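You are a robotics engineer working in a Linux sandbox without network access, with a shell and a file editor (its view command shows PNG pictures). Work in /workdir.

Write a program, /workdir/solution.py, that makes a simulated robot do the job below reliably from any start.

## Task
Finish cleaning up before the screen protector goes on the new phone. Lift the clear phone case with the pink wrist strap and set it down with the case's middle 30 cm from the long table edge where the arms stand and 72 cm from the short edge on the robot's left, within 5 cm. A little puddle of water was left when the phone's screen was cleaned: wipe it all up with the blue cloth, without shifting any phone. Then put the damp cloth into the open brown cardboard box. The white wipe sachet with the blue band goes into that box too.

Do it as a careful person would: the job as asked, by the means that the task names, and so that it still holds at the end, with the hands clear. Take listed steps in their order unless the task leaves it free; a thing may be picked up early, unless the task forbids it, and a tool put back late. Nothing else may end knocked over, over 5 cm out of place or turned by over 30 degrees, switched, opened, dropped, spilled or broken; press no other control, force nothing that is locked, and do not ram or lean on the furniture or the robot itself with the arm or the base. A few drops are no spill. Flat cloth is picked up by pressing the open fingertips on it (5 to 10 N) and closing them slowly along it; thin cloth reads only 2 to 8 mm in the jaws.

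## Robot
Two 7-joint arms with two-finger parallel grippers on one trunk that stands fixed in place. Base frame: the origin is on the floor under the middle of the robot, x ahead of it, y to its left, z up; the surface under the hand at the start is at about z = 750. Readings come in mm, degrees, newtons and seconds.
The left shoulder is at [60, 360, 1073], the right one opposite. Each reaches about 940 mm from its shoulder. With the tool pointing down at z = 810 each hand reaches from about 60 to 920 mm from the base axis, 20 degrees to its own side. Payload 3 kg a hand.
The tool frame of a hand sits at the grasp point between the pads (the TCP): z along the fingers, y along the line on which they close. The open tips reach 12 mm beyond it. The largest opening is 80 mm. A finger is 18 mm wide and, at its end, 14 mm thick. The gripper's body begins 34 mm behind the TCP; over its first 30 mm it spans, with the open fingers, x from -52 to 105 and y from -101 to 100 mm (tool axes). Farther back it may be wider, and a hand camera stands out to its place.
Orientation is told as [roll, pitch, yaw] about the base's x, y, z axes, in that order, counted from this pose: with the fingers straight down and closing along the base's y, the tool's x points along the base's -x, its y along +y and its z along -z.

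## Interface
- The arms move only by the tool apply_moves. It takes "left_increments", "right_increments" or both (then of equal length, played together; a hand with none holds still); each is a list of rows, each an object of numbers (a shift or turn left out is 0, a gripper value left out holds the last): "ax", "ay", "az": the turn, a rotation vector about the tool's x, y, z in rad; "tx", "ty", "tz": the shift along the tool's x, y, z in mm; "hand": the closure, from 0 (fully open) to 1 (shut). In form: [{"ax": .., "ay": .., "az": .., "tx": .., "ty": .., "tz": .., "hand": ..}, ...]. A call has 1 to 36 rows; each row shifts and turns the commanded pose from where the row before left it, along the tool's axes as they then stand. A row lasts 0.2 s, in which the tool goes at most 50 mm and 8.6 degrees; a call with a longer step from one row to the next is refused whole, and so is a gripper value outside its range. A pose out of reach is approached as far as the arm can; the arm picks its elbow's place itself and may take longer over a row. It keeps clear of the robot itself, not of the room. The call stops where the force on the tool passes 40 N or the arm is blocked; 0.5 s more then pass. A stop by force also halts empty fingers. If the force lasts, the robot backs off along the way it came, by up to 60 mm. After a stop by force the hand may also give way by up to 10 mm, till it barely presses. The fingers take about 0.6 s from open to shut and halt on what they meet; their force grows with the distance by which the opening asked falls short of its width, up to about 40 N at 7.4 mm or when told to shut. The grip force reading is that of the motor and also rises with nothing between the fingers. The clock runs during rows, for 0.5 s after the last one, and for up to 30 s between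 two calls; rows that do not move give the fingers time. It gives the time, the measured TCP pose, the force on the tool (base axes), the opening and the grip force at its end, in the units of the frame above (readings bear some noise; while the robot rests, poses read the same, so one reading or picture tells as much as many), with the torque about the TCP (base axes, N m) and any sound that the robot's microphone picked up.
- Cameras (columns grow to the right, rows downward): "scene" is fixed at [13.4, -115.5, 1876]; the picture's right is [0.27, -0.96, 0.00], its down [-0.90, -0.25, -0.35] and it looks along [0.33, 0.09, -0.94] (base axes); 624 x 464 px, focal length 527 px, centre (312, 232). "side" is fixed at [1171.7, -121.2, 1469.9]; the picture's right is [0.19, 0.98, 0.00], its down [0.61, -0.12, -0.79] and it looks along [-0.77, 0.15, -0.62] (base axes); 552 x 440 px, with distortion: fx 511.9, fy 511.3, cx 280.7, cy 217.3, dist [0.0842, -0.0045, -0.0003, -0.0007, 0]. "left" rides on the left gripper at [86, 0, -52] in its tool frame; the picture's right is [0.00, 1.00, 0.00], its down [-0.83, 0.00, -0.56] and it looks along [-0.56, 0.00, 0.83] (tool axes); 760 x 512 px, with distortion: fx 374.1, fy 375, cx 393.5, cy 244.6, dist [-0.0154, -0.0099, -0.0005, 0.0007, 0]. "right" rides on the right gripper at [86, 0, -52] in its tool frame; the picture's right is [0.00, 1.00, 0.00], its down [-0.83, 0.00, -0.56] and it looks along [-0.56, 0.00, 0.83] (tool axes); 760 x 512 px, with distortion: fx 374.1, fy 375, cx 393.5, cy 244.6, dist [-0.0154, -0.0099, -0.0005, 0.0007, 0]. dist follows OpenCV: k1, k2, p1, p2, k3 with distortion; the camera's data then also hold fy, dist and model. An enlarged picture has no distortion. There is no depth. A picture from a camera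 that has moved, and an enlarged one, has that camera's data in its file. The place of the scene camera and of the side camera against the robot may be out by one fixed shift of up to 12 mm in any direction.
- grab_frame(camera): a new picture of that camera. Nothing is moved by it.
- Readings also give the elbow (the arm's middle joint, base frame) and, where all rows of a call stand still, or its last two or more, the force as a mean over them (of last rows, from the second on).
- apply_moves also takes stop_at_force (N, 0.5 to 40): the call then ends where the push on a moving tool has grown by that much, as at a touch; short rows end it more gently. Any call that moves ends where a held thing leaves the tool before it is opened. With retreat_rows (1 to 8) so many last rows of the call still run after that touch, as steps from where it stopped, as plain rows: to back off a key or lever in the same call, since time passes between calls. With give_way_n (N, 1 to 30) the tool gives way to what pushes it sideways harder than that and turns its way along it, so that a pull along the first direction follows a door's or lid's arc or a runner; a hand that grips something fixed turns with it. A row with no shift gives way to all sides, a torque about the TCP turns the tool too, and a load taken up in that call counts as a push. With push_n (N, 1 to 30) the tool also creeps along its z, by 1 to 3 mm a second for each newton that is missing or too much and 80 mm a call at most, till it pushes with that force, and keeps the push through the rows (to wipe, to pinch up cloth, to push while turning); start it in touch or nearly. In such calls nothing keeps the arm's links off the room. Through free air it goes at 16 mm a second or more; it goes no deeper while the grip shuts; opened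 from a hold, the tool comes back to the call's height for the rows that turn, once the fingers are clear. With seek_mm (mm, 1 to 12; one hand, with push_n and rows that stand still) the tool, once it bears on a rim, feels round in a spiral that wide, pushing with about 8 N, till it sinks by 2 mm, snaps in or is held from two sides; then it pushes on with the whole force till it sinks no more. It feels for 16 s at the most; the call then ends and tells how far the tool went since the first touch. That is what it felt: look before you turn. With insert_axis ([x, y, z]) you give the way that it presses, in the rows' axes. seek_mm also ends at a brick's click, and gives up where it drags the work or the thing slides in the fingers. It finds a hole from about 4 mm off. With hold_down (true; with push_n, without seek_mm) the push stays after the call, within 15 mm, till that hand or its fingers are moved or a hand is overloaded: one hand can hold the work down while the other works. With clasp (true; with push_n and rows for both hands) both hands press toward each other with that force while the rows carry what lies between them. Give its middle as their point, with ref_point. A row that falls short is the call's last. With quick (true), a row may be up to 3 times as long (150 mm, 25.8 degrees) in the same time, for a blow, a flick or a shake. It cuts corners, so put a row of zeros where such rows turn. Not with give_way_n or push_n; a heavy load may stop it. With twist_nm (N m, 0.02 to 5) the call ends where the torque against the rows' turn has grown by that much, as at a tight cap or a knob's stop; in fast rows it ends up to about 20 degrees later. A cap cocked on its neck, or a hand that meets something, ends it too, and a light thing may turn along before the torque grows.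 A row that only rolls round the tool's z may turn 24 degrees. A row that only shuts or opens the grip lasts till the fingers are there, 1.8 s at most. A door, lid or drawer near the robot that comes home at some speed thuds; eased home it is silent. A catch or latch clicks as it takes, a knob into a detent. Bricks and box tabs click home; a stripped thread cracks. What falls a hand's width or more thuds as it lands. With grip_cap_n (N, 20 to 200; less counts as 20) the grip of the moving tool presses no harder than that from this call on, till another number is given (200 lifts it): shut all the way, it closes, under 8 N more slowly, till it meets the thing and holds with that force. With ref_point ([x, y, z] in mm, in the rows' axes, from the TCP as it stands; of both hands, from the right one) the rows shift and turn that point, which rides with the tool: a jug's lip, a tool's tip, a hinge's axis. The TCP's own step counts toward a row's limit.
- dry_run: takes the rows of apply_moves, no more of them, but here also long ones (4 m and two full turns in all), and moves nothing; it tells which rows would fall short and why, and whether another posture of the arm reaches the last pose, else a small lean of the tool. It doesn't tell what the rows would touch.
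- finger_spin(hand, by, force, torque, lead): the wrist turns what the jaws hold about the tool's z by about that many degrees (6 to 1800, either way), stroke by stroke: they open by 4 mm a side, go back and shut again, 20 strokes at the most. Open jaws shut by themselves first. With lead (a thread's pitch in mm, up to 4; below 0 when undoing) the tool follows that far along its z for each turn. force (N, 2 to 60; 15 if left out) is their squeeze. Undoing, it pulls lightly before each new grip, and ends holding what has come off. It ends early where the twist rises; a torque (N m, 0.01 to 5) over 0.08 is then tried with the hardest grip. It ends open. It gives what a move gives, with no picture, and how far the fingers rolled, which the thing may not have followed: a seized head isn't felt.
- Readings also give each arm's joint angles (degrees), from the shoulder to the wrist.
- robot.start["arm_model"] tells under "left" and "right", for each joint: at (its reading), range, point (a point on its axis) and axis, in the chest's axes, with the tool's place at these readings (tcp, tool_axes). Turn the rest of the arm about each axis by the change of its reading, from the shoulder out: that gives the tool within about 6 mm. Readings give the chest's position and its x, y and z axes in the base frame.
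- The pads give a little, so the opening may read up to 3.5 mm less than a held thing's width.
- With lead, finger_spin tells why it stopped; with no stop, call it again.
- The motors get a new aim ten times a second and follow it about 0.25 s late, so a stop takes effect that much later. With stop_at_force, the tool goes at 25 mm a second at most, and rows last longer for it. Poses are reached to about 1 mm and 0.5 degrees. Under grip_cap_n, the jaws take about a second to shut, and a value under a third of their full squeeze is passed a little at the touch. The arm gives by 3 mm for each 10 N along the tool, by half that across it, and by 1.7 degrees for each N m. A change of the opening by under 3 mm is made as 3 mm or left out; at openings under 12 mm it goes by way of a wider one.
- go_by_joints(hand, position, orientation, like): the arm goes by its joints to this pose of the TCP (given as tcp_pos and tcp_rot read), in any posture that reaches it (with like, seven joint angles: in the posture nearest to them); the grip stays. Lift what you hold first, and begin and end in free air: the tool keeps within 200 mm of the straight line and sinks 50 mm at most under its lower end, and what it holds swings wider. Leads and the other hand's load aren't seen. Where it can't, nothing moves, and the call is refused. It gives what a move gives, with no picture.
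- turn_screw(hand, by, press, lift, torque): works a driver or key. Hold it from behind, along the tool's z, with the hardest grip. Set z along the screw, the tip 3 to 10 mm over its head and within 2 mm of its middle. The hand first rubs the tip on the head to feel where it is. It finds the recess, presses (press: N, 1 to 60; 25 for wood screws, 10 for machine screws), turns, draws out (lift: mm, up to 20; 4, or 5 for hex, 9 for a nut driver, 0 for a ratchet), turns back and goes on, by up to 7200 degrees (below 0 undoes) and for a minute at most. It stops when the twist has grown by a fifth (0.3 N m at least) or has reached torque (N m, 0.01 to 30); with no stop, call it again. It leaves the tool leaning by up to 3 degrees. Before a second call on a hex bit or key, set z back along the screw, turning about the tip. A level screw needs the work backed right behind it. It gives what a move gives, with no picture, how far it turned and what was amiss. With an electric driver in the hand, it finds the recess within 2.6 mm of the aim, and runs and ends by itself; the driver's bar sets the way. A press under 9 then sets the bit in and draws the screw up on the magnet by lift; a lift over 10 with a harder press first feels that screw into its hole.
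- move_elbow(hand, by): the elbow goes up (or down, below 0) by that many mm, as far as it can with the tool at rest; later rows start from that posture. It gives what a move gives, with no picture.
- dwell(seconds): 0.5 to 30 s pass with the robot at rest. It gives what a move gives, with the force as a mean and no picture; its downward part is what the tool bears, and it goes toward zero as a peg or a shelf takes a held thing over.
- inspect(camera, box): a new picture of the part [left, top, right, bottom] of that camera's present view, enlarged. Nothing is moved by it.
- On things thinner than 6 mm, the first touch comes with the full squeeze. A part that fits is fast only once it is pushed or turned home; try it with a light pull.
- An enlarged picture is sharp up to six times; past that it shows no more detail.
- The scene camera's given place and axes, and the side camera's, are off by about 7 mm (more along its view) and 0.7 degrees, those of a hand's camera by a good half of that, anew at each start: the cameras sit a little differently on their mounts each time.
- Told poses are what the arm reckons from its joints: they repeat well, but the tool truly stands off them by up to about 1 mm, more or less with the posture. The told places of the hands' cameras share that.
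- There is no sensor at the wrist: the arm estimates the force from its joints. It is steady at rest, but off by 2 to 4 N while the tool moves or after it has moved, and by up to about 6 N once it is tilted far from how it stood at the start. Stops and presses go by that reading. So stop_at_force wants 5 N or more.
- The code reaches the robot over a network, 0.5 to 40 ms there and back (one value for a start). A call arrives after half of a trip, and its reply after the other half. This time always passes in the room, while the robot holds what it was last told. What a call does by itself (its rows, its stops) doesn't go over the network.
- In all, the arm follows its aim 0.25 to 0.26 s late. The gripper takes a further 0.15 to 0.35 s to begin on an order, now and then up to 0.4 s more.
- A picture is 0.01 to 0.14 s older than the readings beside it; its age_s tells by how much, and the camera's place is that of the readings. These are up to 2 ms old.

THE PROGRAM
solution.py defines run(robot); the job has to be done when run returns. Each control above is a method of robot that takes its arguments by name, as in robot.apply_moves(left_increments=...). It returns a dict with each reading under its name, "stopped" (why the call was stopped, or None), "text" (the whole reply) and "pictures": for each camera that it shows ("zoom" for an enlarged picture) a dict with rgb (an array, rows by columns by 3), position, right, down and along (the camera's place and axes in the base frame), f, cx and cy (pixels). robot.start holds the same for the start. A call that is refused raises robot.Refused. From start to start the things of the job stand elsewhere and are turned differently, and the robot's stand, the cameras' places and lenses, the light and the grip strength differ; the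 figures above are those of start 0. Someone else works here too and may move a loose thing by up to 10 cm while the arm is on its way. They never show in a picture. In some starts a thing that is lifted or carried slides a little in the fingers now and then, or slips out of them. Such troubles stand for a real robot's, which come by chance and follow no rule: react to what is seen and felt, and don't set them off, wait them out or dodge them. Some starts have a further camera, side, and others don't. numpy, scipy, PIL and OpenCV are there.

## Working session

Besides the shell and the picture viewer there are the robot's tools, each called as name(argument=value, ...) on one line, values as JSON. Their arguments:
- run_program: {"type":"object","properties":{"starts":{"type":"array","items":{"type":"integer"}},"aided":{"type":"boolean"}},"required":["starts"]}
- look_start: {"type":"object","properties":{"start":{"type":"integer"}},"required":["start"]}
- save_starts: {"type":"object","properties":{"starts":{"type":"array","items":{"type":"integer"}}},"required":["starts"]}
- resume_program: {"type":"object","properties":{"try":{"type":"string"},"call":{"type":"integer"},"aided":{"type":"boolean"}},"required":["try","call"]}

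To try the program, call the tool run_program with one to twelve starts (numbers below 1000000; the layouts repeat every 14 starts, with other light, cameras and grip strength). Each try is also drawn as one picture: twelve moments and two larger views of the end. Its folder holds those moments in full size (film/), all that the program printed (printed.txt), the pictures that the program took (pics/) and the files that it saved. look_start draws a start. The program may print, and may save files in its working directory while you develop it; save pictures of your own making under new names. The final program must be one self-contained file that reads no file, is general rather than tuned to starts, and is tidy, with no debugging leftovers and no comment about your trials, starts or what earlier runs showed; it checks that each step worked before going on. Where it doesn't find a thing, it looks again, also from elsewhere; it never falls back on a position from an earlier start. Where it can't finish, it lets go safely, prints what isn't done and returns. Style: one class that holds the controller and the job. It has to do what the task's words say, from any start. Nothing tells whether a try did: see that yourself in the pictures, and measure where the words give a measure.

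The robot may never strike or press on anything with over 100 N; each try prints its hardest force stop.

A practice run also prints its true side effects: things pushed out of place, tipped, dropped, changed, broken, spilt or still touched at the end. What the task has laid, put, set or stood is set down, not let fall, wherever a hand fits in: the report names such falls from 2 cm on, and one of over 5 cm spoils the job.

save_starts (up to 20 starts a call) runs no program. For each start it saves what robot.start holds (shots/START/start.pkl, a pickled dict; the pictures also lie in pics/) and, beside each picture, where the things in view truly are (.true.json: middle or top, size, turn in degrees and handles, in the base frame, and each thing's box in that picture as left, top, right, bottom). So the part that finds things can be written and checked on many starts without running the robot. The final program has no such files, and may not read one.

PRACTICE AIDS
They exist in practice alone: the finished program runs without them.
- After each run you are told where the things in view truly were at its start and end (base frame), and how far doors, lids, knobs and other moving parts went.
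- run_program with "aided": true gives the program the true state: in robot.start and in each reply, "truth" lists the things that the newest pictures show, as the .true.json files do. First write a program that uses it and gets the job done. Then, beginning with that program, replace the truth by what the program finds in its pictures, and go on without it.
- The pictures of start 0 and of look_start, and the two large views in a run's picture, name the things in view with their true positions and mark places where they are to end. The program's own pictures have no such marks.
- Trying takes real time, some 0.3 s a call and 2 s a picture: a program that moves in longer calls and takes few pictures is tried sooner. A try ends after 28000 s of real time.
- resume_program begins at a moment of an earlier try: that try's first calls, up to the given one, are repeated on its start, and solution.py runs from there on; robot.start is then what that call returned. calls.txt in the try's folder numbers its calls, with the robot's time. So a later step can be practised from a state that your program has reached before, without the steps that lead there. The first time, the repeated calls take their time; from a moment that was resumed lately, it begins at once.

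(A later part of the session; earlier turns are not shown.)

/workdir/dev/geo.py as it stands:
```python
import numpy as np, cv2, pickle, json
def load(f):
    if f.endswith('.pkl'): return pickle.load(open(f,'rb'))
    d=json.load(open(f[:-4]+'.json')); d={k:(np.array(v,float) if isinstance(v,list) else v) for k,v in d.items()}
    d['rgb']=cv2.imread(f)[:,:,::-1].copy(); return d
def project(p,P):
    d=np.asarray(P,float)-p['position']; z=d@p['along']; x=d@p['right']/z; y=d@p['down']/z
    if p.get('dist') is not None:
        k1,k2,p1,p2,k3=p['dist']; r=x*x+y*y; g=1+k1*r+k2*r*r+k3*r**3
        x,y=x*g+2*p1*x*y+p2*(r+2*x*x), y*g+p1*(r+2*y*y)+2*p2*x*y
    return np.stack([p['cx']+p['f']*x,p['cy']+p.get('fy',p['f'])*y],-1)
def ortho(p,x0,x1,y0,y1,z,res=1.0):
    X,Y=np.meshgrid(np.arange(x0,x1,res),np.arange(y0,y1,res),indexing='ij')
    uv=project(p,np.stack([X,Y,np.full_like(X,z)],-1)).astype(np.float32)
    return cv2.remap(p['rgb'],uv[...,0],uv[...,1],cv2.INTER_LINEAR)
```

```bash
cd /workdir; cat > dev/f1.py <<'EOF'
import sys; sys.path.insert(0,'dev')
from geo import *
import glob
rows=[]
for s in (14,17,20,23,26):
    d=glob.glob(f'runs/01[56]_start{s}')[0]; T=json.load(open(d+'/truth.json'))
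    row=[]
    for n in ('L2','case'):
        p=load(f'{d}/{n}.pkl'); c=T[n]['clear phone case']['centre']
        im=ortho(p,c[0]-110,c[0]+140,c[1]-190,c[1]+110,760,1.0).astype(np.float32)
        g=cv2.GaussianBlur(im,(0,0),1.0); R,G,B=g[...,0],g[...,1],g[...,2]
        pink=((R+B)/2-G)/(g.mean(2)+25)
        pk2=np.minimum(R-G,2*(B-G)+0.5*(R-G))/(g.mean(2)+25)
        row+= [im.astype(np.uint8)[...,::-1], cv2.cvtColor(np.clip(pink*1000+60,0,255).astype(np.uint8),cv2.COLOR_GRAY2BGR)]
        if n=='case': row.append(cv2.cvtColor(np.clip(pk2*700+60,0,255).astype(np.uint8),cv2.COLOR_GRAY2BGR))
    rows.append(np.hstack(row))
cv2.imwrite('view/a.png',np.vstack(rows))
rows=[]
for s in range(14,28):
    d=glob.glob(f'runs/01[56]_start{s}')[0]; T=json.load(open(d+'/truth.json'))
    p=load(f'{d}/phone_z.pkl'); c=T['phone_z']['new phone']['centre']
    im=ortho(p,c[0]-95,c[0]+95,c[1]-55,c[1]+55,760,0.5)
    rows.append((255*(im/255.)**0.7).astype(np.uint8)[...,::-1])
cv2.imwrite('view/b.png',np.vstack([np.hstack(rows[:7]),np.hstack(rows[7:])]))
EOF
python3 dev/f1.py
```

```text
(no output)
```

View /workdir/view/a.png

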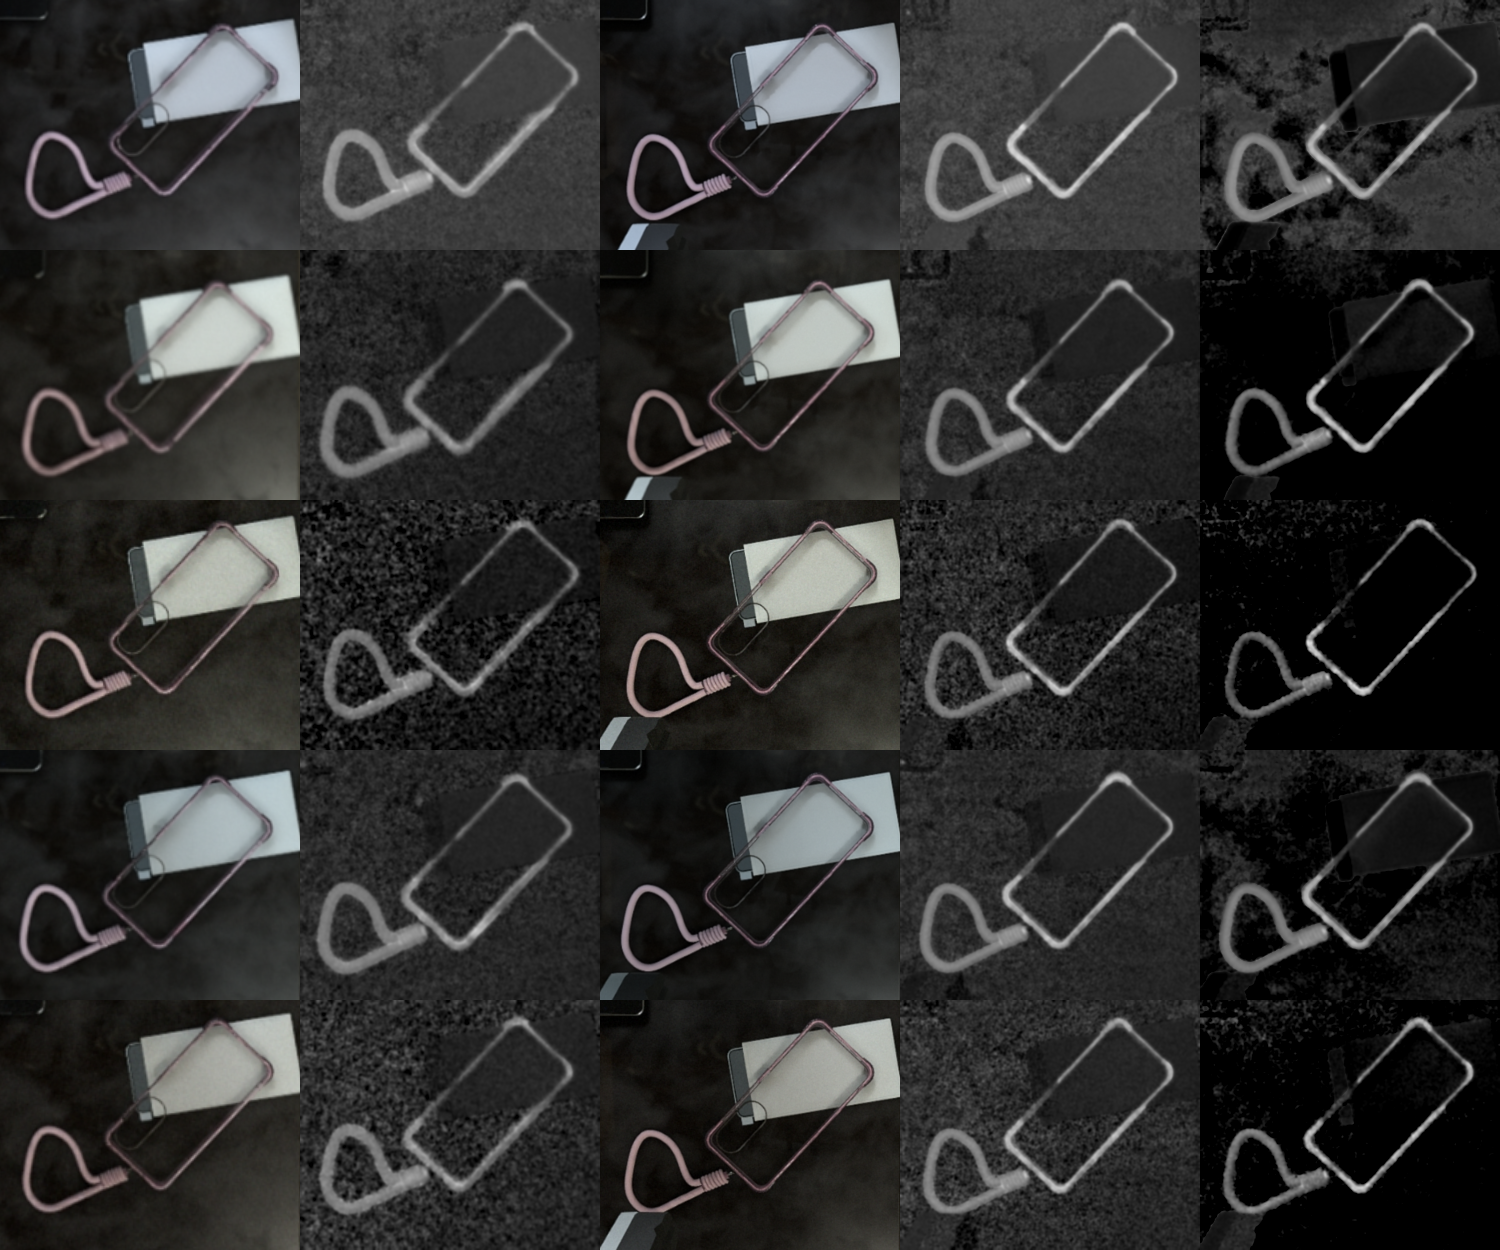

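View /workdir/view/b.png

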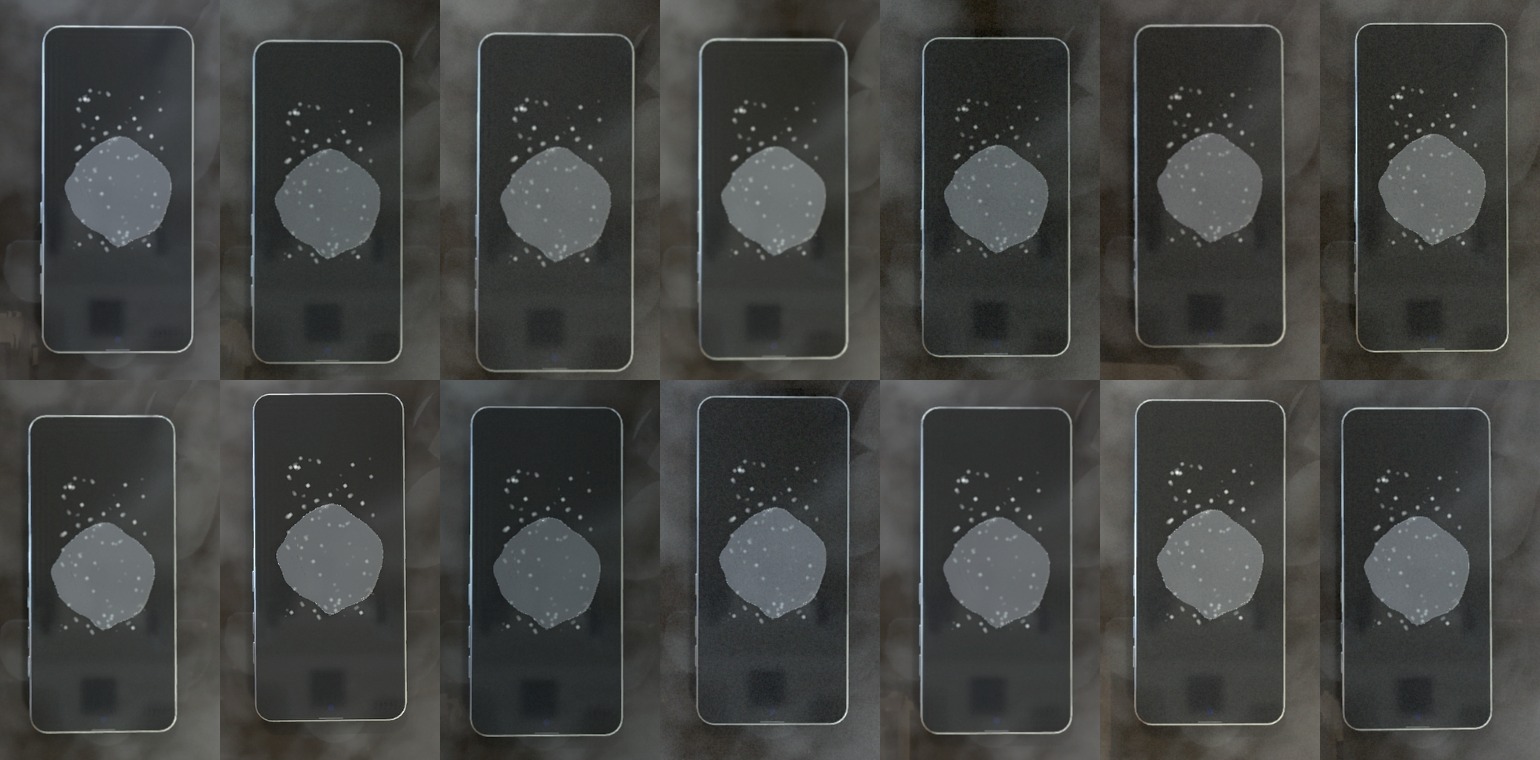

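```bash
cd /workdir; cat > dev/f2.py <<'EOF'
import sys; sys.path.insert(0,'dev')
from geo import *
import glob
rows=[]
for s in (14,16,17,20,22,26):
    d=glob.glob(f'runs/01[56]_start{s}')[0]
    row=[]
    for n in ('L2','box','R1'):
        p=load(f'{d}/{n}.pkl'); g=cv2.GaussianBlur(p['rgb'].astype(np.float32),(0,0),1.5)
        if n=='L2': row.append(p['rgb'][::2,::2,::-1])
        R,G,B=g[...,0],g[...,1],g[...,2]
        w=(R-B)/(R+B+20); rg=(R-G)/(R+G+20)
        row.append(np.clip(np.dstack([-w*600,rg*1500,w*600]),0,255).astype(np.uint8)[::2,::2])
    rows.append(np.hstack(row))
cv2.imwrite('view/a.png',np.vstack(rows))
rows=[]
for s in (14,15,17,19,20,23,26):
    d=glob.glob(f'runs/01[56]_start{s}')[0]
    a=ortho(load(f'{d}/L1.pkl'),90,330,-250,600,750,1.); b=ortho(load(f'{d}/R1.pkl'),90,330,-700,200,750,1.)
    rows.append((255*(np.hstack([b,a])/255.)**0.6).astype(np.uint8)[...,::-1])
cv2.imwrite('view/b.png',cv2.resize(np.vstack(rows),None,fx=.8,fy=.8,interpolation=cv2.INTER_AREA))
EOF
python3 dev/f2.py
```

```text
(no output)
```

View /workdir/view/a.png

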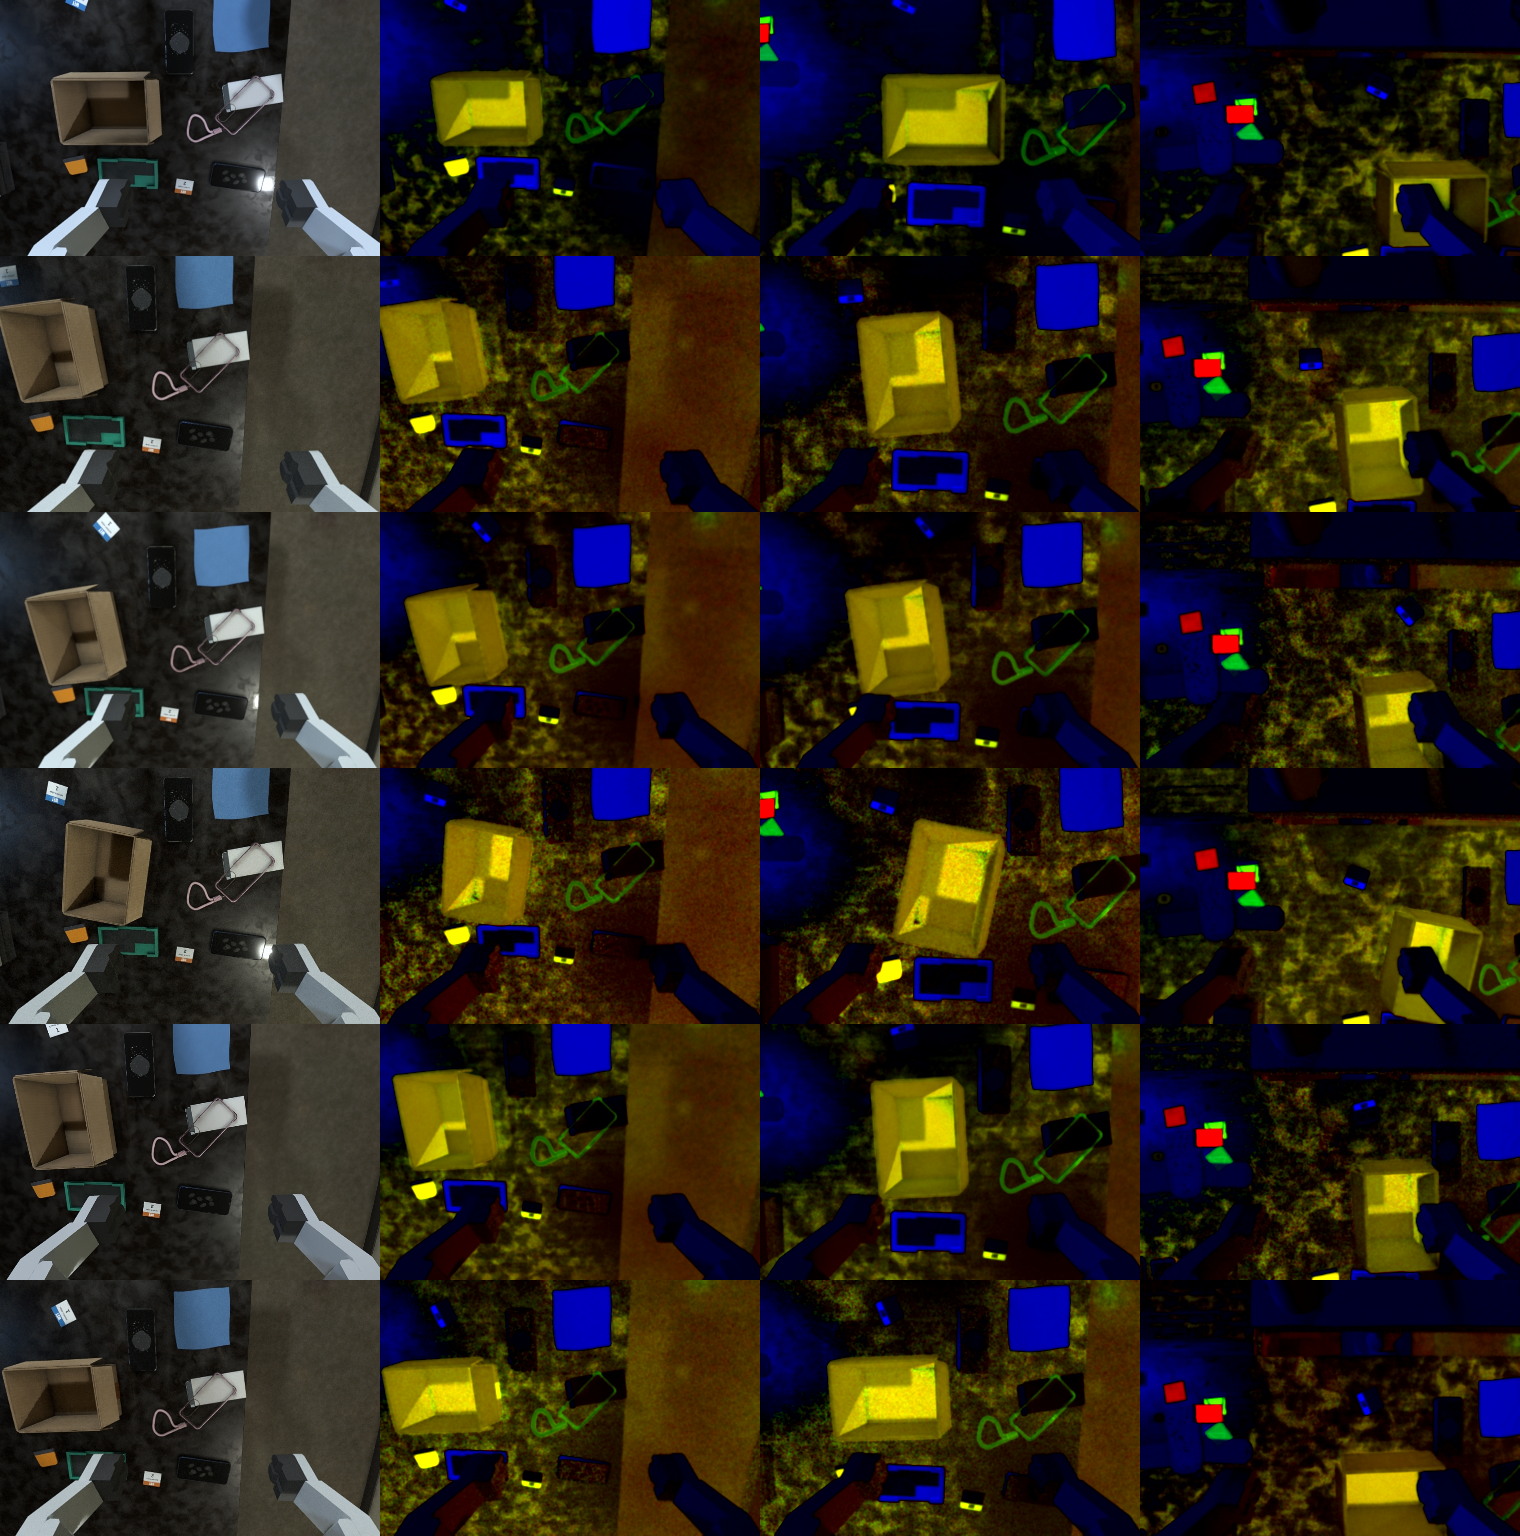

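View /workdir/view/b.png

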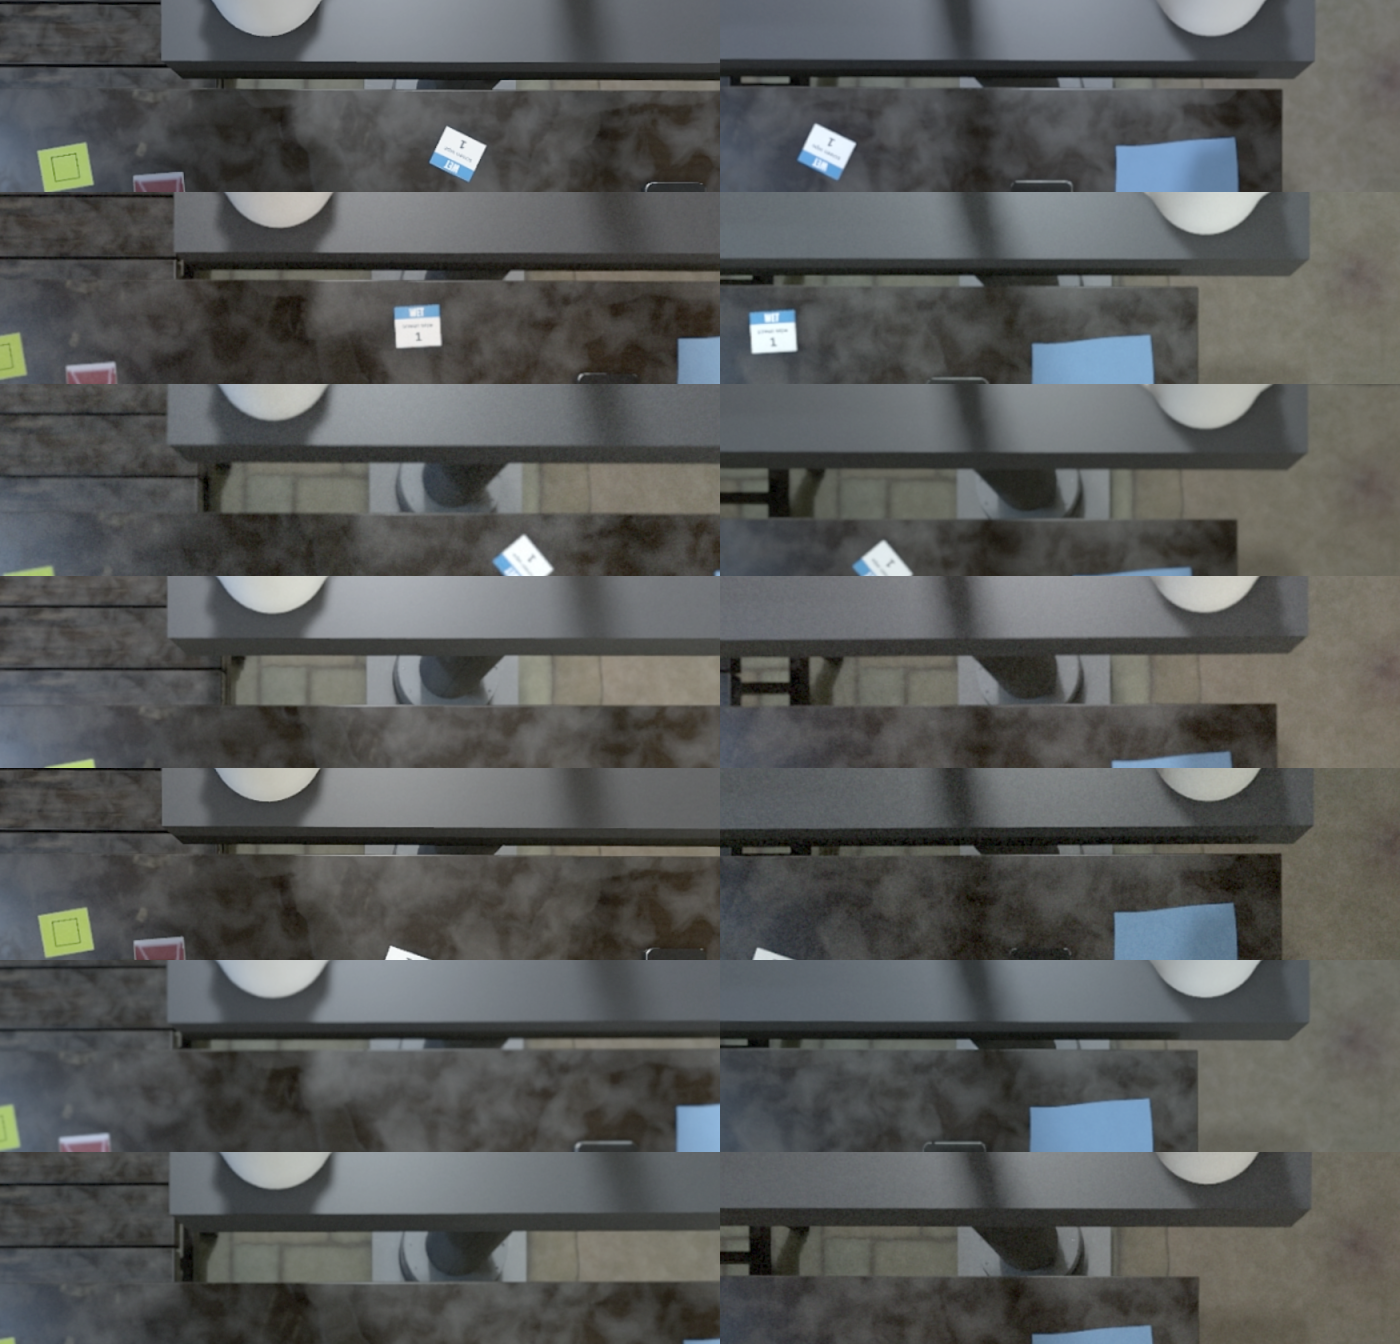

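```bash
cd /workdir; sed -n 1,25p dev/fit.py; ls view; python3 - <<'EOF'
import json
T=json.load(open('runs/015_start14/truth.json'))
for k in ('open cardboard box','clear phone case','new phone'): print(T['box'][k])
EOF
```

```text
import numpy as np
from scipy.spatial.transform import Rotation as Rot
from scipy.optimize import differential_evolution
R0=np.diag([-1.,1,-1])
def blk(x0,x1,y0,y1,z0,z1,s=8):
    g=np.stack(np.meshgrid(*[np.linspace(a,b,max(2,int(np.ceil((b-a)/s))+1)) for a,b in((x0,x1),(y0,y1),(z0,z1))],indexing='ij'),-1).reshape(-1,3)
    on=((g[:,0]==x0)|(g[:,0]==x1)).astype(int)+((g[:,1]==y0)|(g[:,1]==y1))+((g[:,2]==z0)|(g[:,2]==z1))
    return g[on>=1]
a=np.linspace(0,2*np.pi,24)
cyl=np.concatenate([np.stack([45*np.cos(a),45*np.sin(a),np.full_like(a,z)],1) for z in range(-105,-260,-12)])
H=np.concatenate([blk(-20,20,-102,102,-108,-33),blk(-53,-28,-16,16,-80,-37),blk(74,108,-14,14,-80,-41),blk(25,80,-6,6,-92,-62),blk(-10,10,-58,58,-33,-5),blk(-9,9,-50,50,-5,12),cyl])
def clear(P,L,W,top=130):
    dx=np.abs(P[:,0])-W/2; dy=np.abs(P[:,1])-L/2
    inside=np.maximum(dx,dy)
    h=P[:,2]-top
    d=np.where(inside<0,np.hypot(-inside,np.maximum(h,0)),np.where(h>0,h,np.maximum(h,-inside)))
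    return min(d.min(),P[:,2].min())
for m in (4,8,12):
  for tiltmax in (0.1,20,35,50):
    def f(v):
        R=Rot.from_euler('z',v[0],degrees=True).as_matrix()@Rot.from_euler('xy',v[1:3],degrees=True).as_matrix()@R0
        c=clear(H@R.T+v[3:6],202,143)
        t=np.degrees(np.arccos(-R[2,2]))
        return v[5]+30*max(0,m-c)+10*max(0,t-tiltmax)
    r=differential_evolution(f,[(-90,90),(-tiltmax,tiltmax),(-tiltmax,tiltmax),(-70,70),(-100,100),(12,130)],seed=1,maxiter=150,popsize=15,tol=1e-4)
a.png
b.png
sc0.png
sc1.png
sc2.png
sc3.png
{'name': 'open cardboard box', 'centre': [573.0, -20.0, 815.0], 'size': [245.0, 188.0, 130.0], 'yaw': -90.0, 'tilt': 0, 'foot_top_z': [750.0, 880.0]}
{'name': 'clear phone case', 'centre': [572.0, 334.0, 758.0], 'size': [85.0, 173.0, 11.0], 'yaw': -133.0, 'tilt': 2, 'foot_top_z': [750.0, 766.0]}
{'name': 'new phone', 'centre': [400.0, 150.0, 755.0], 'size': [76.0, 164.0, 10.0], 'yaw': -90.0, 'tilt': 1, 'foot_top_z': [749.0, 761.0]}
```

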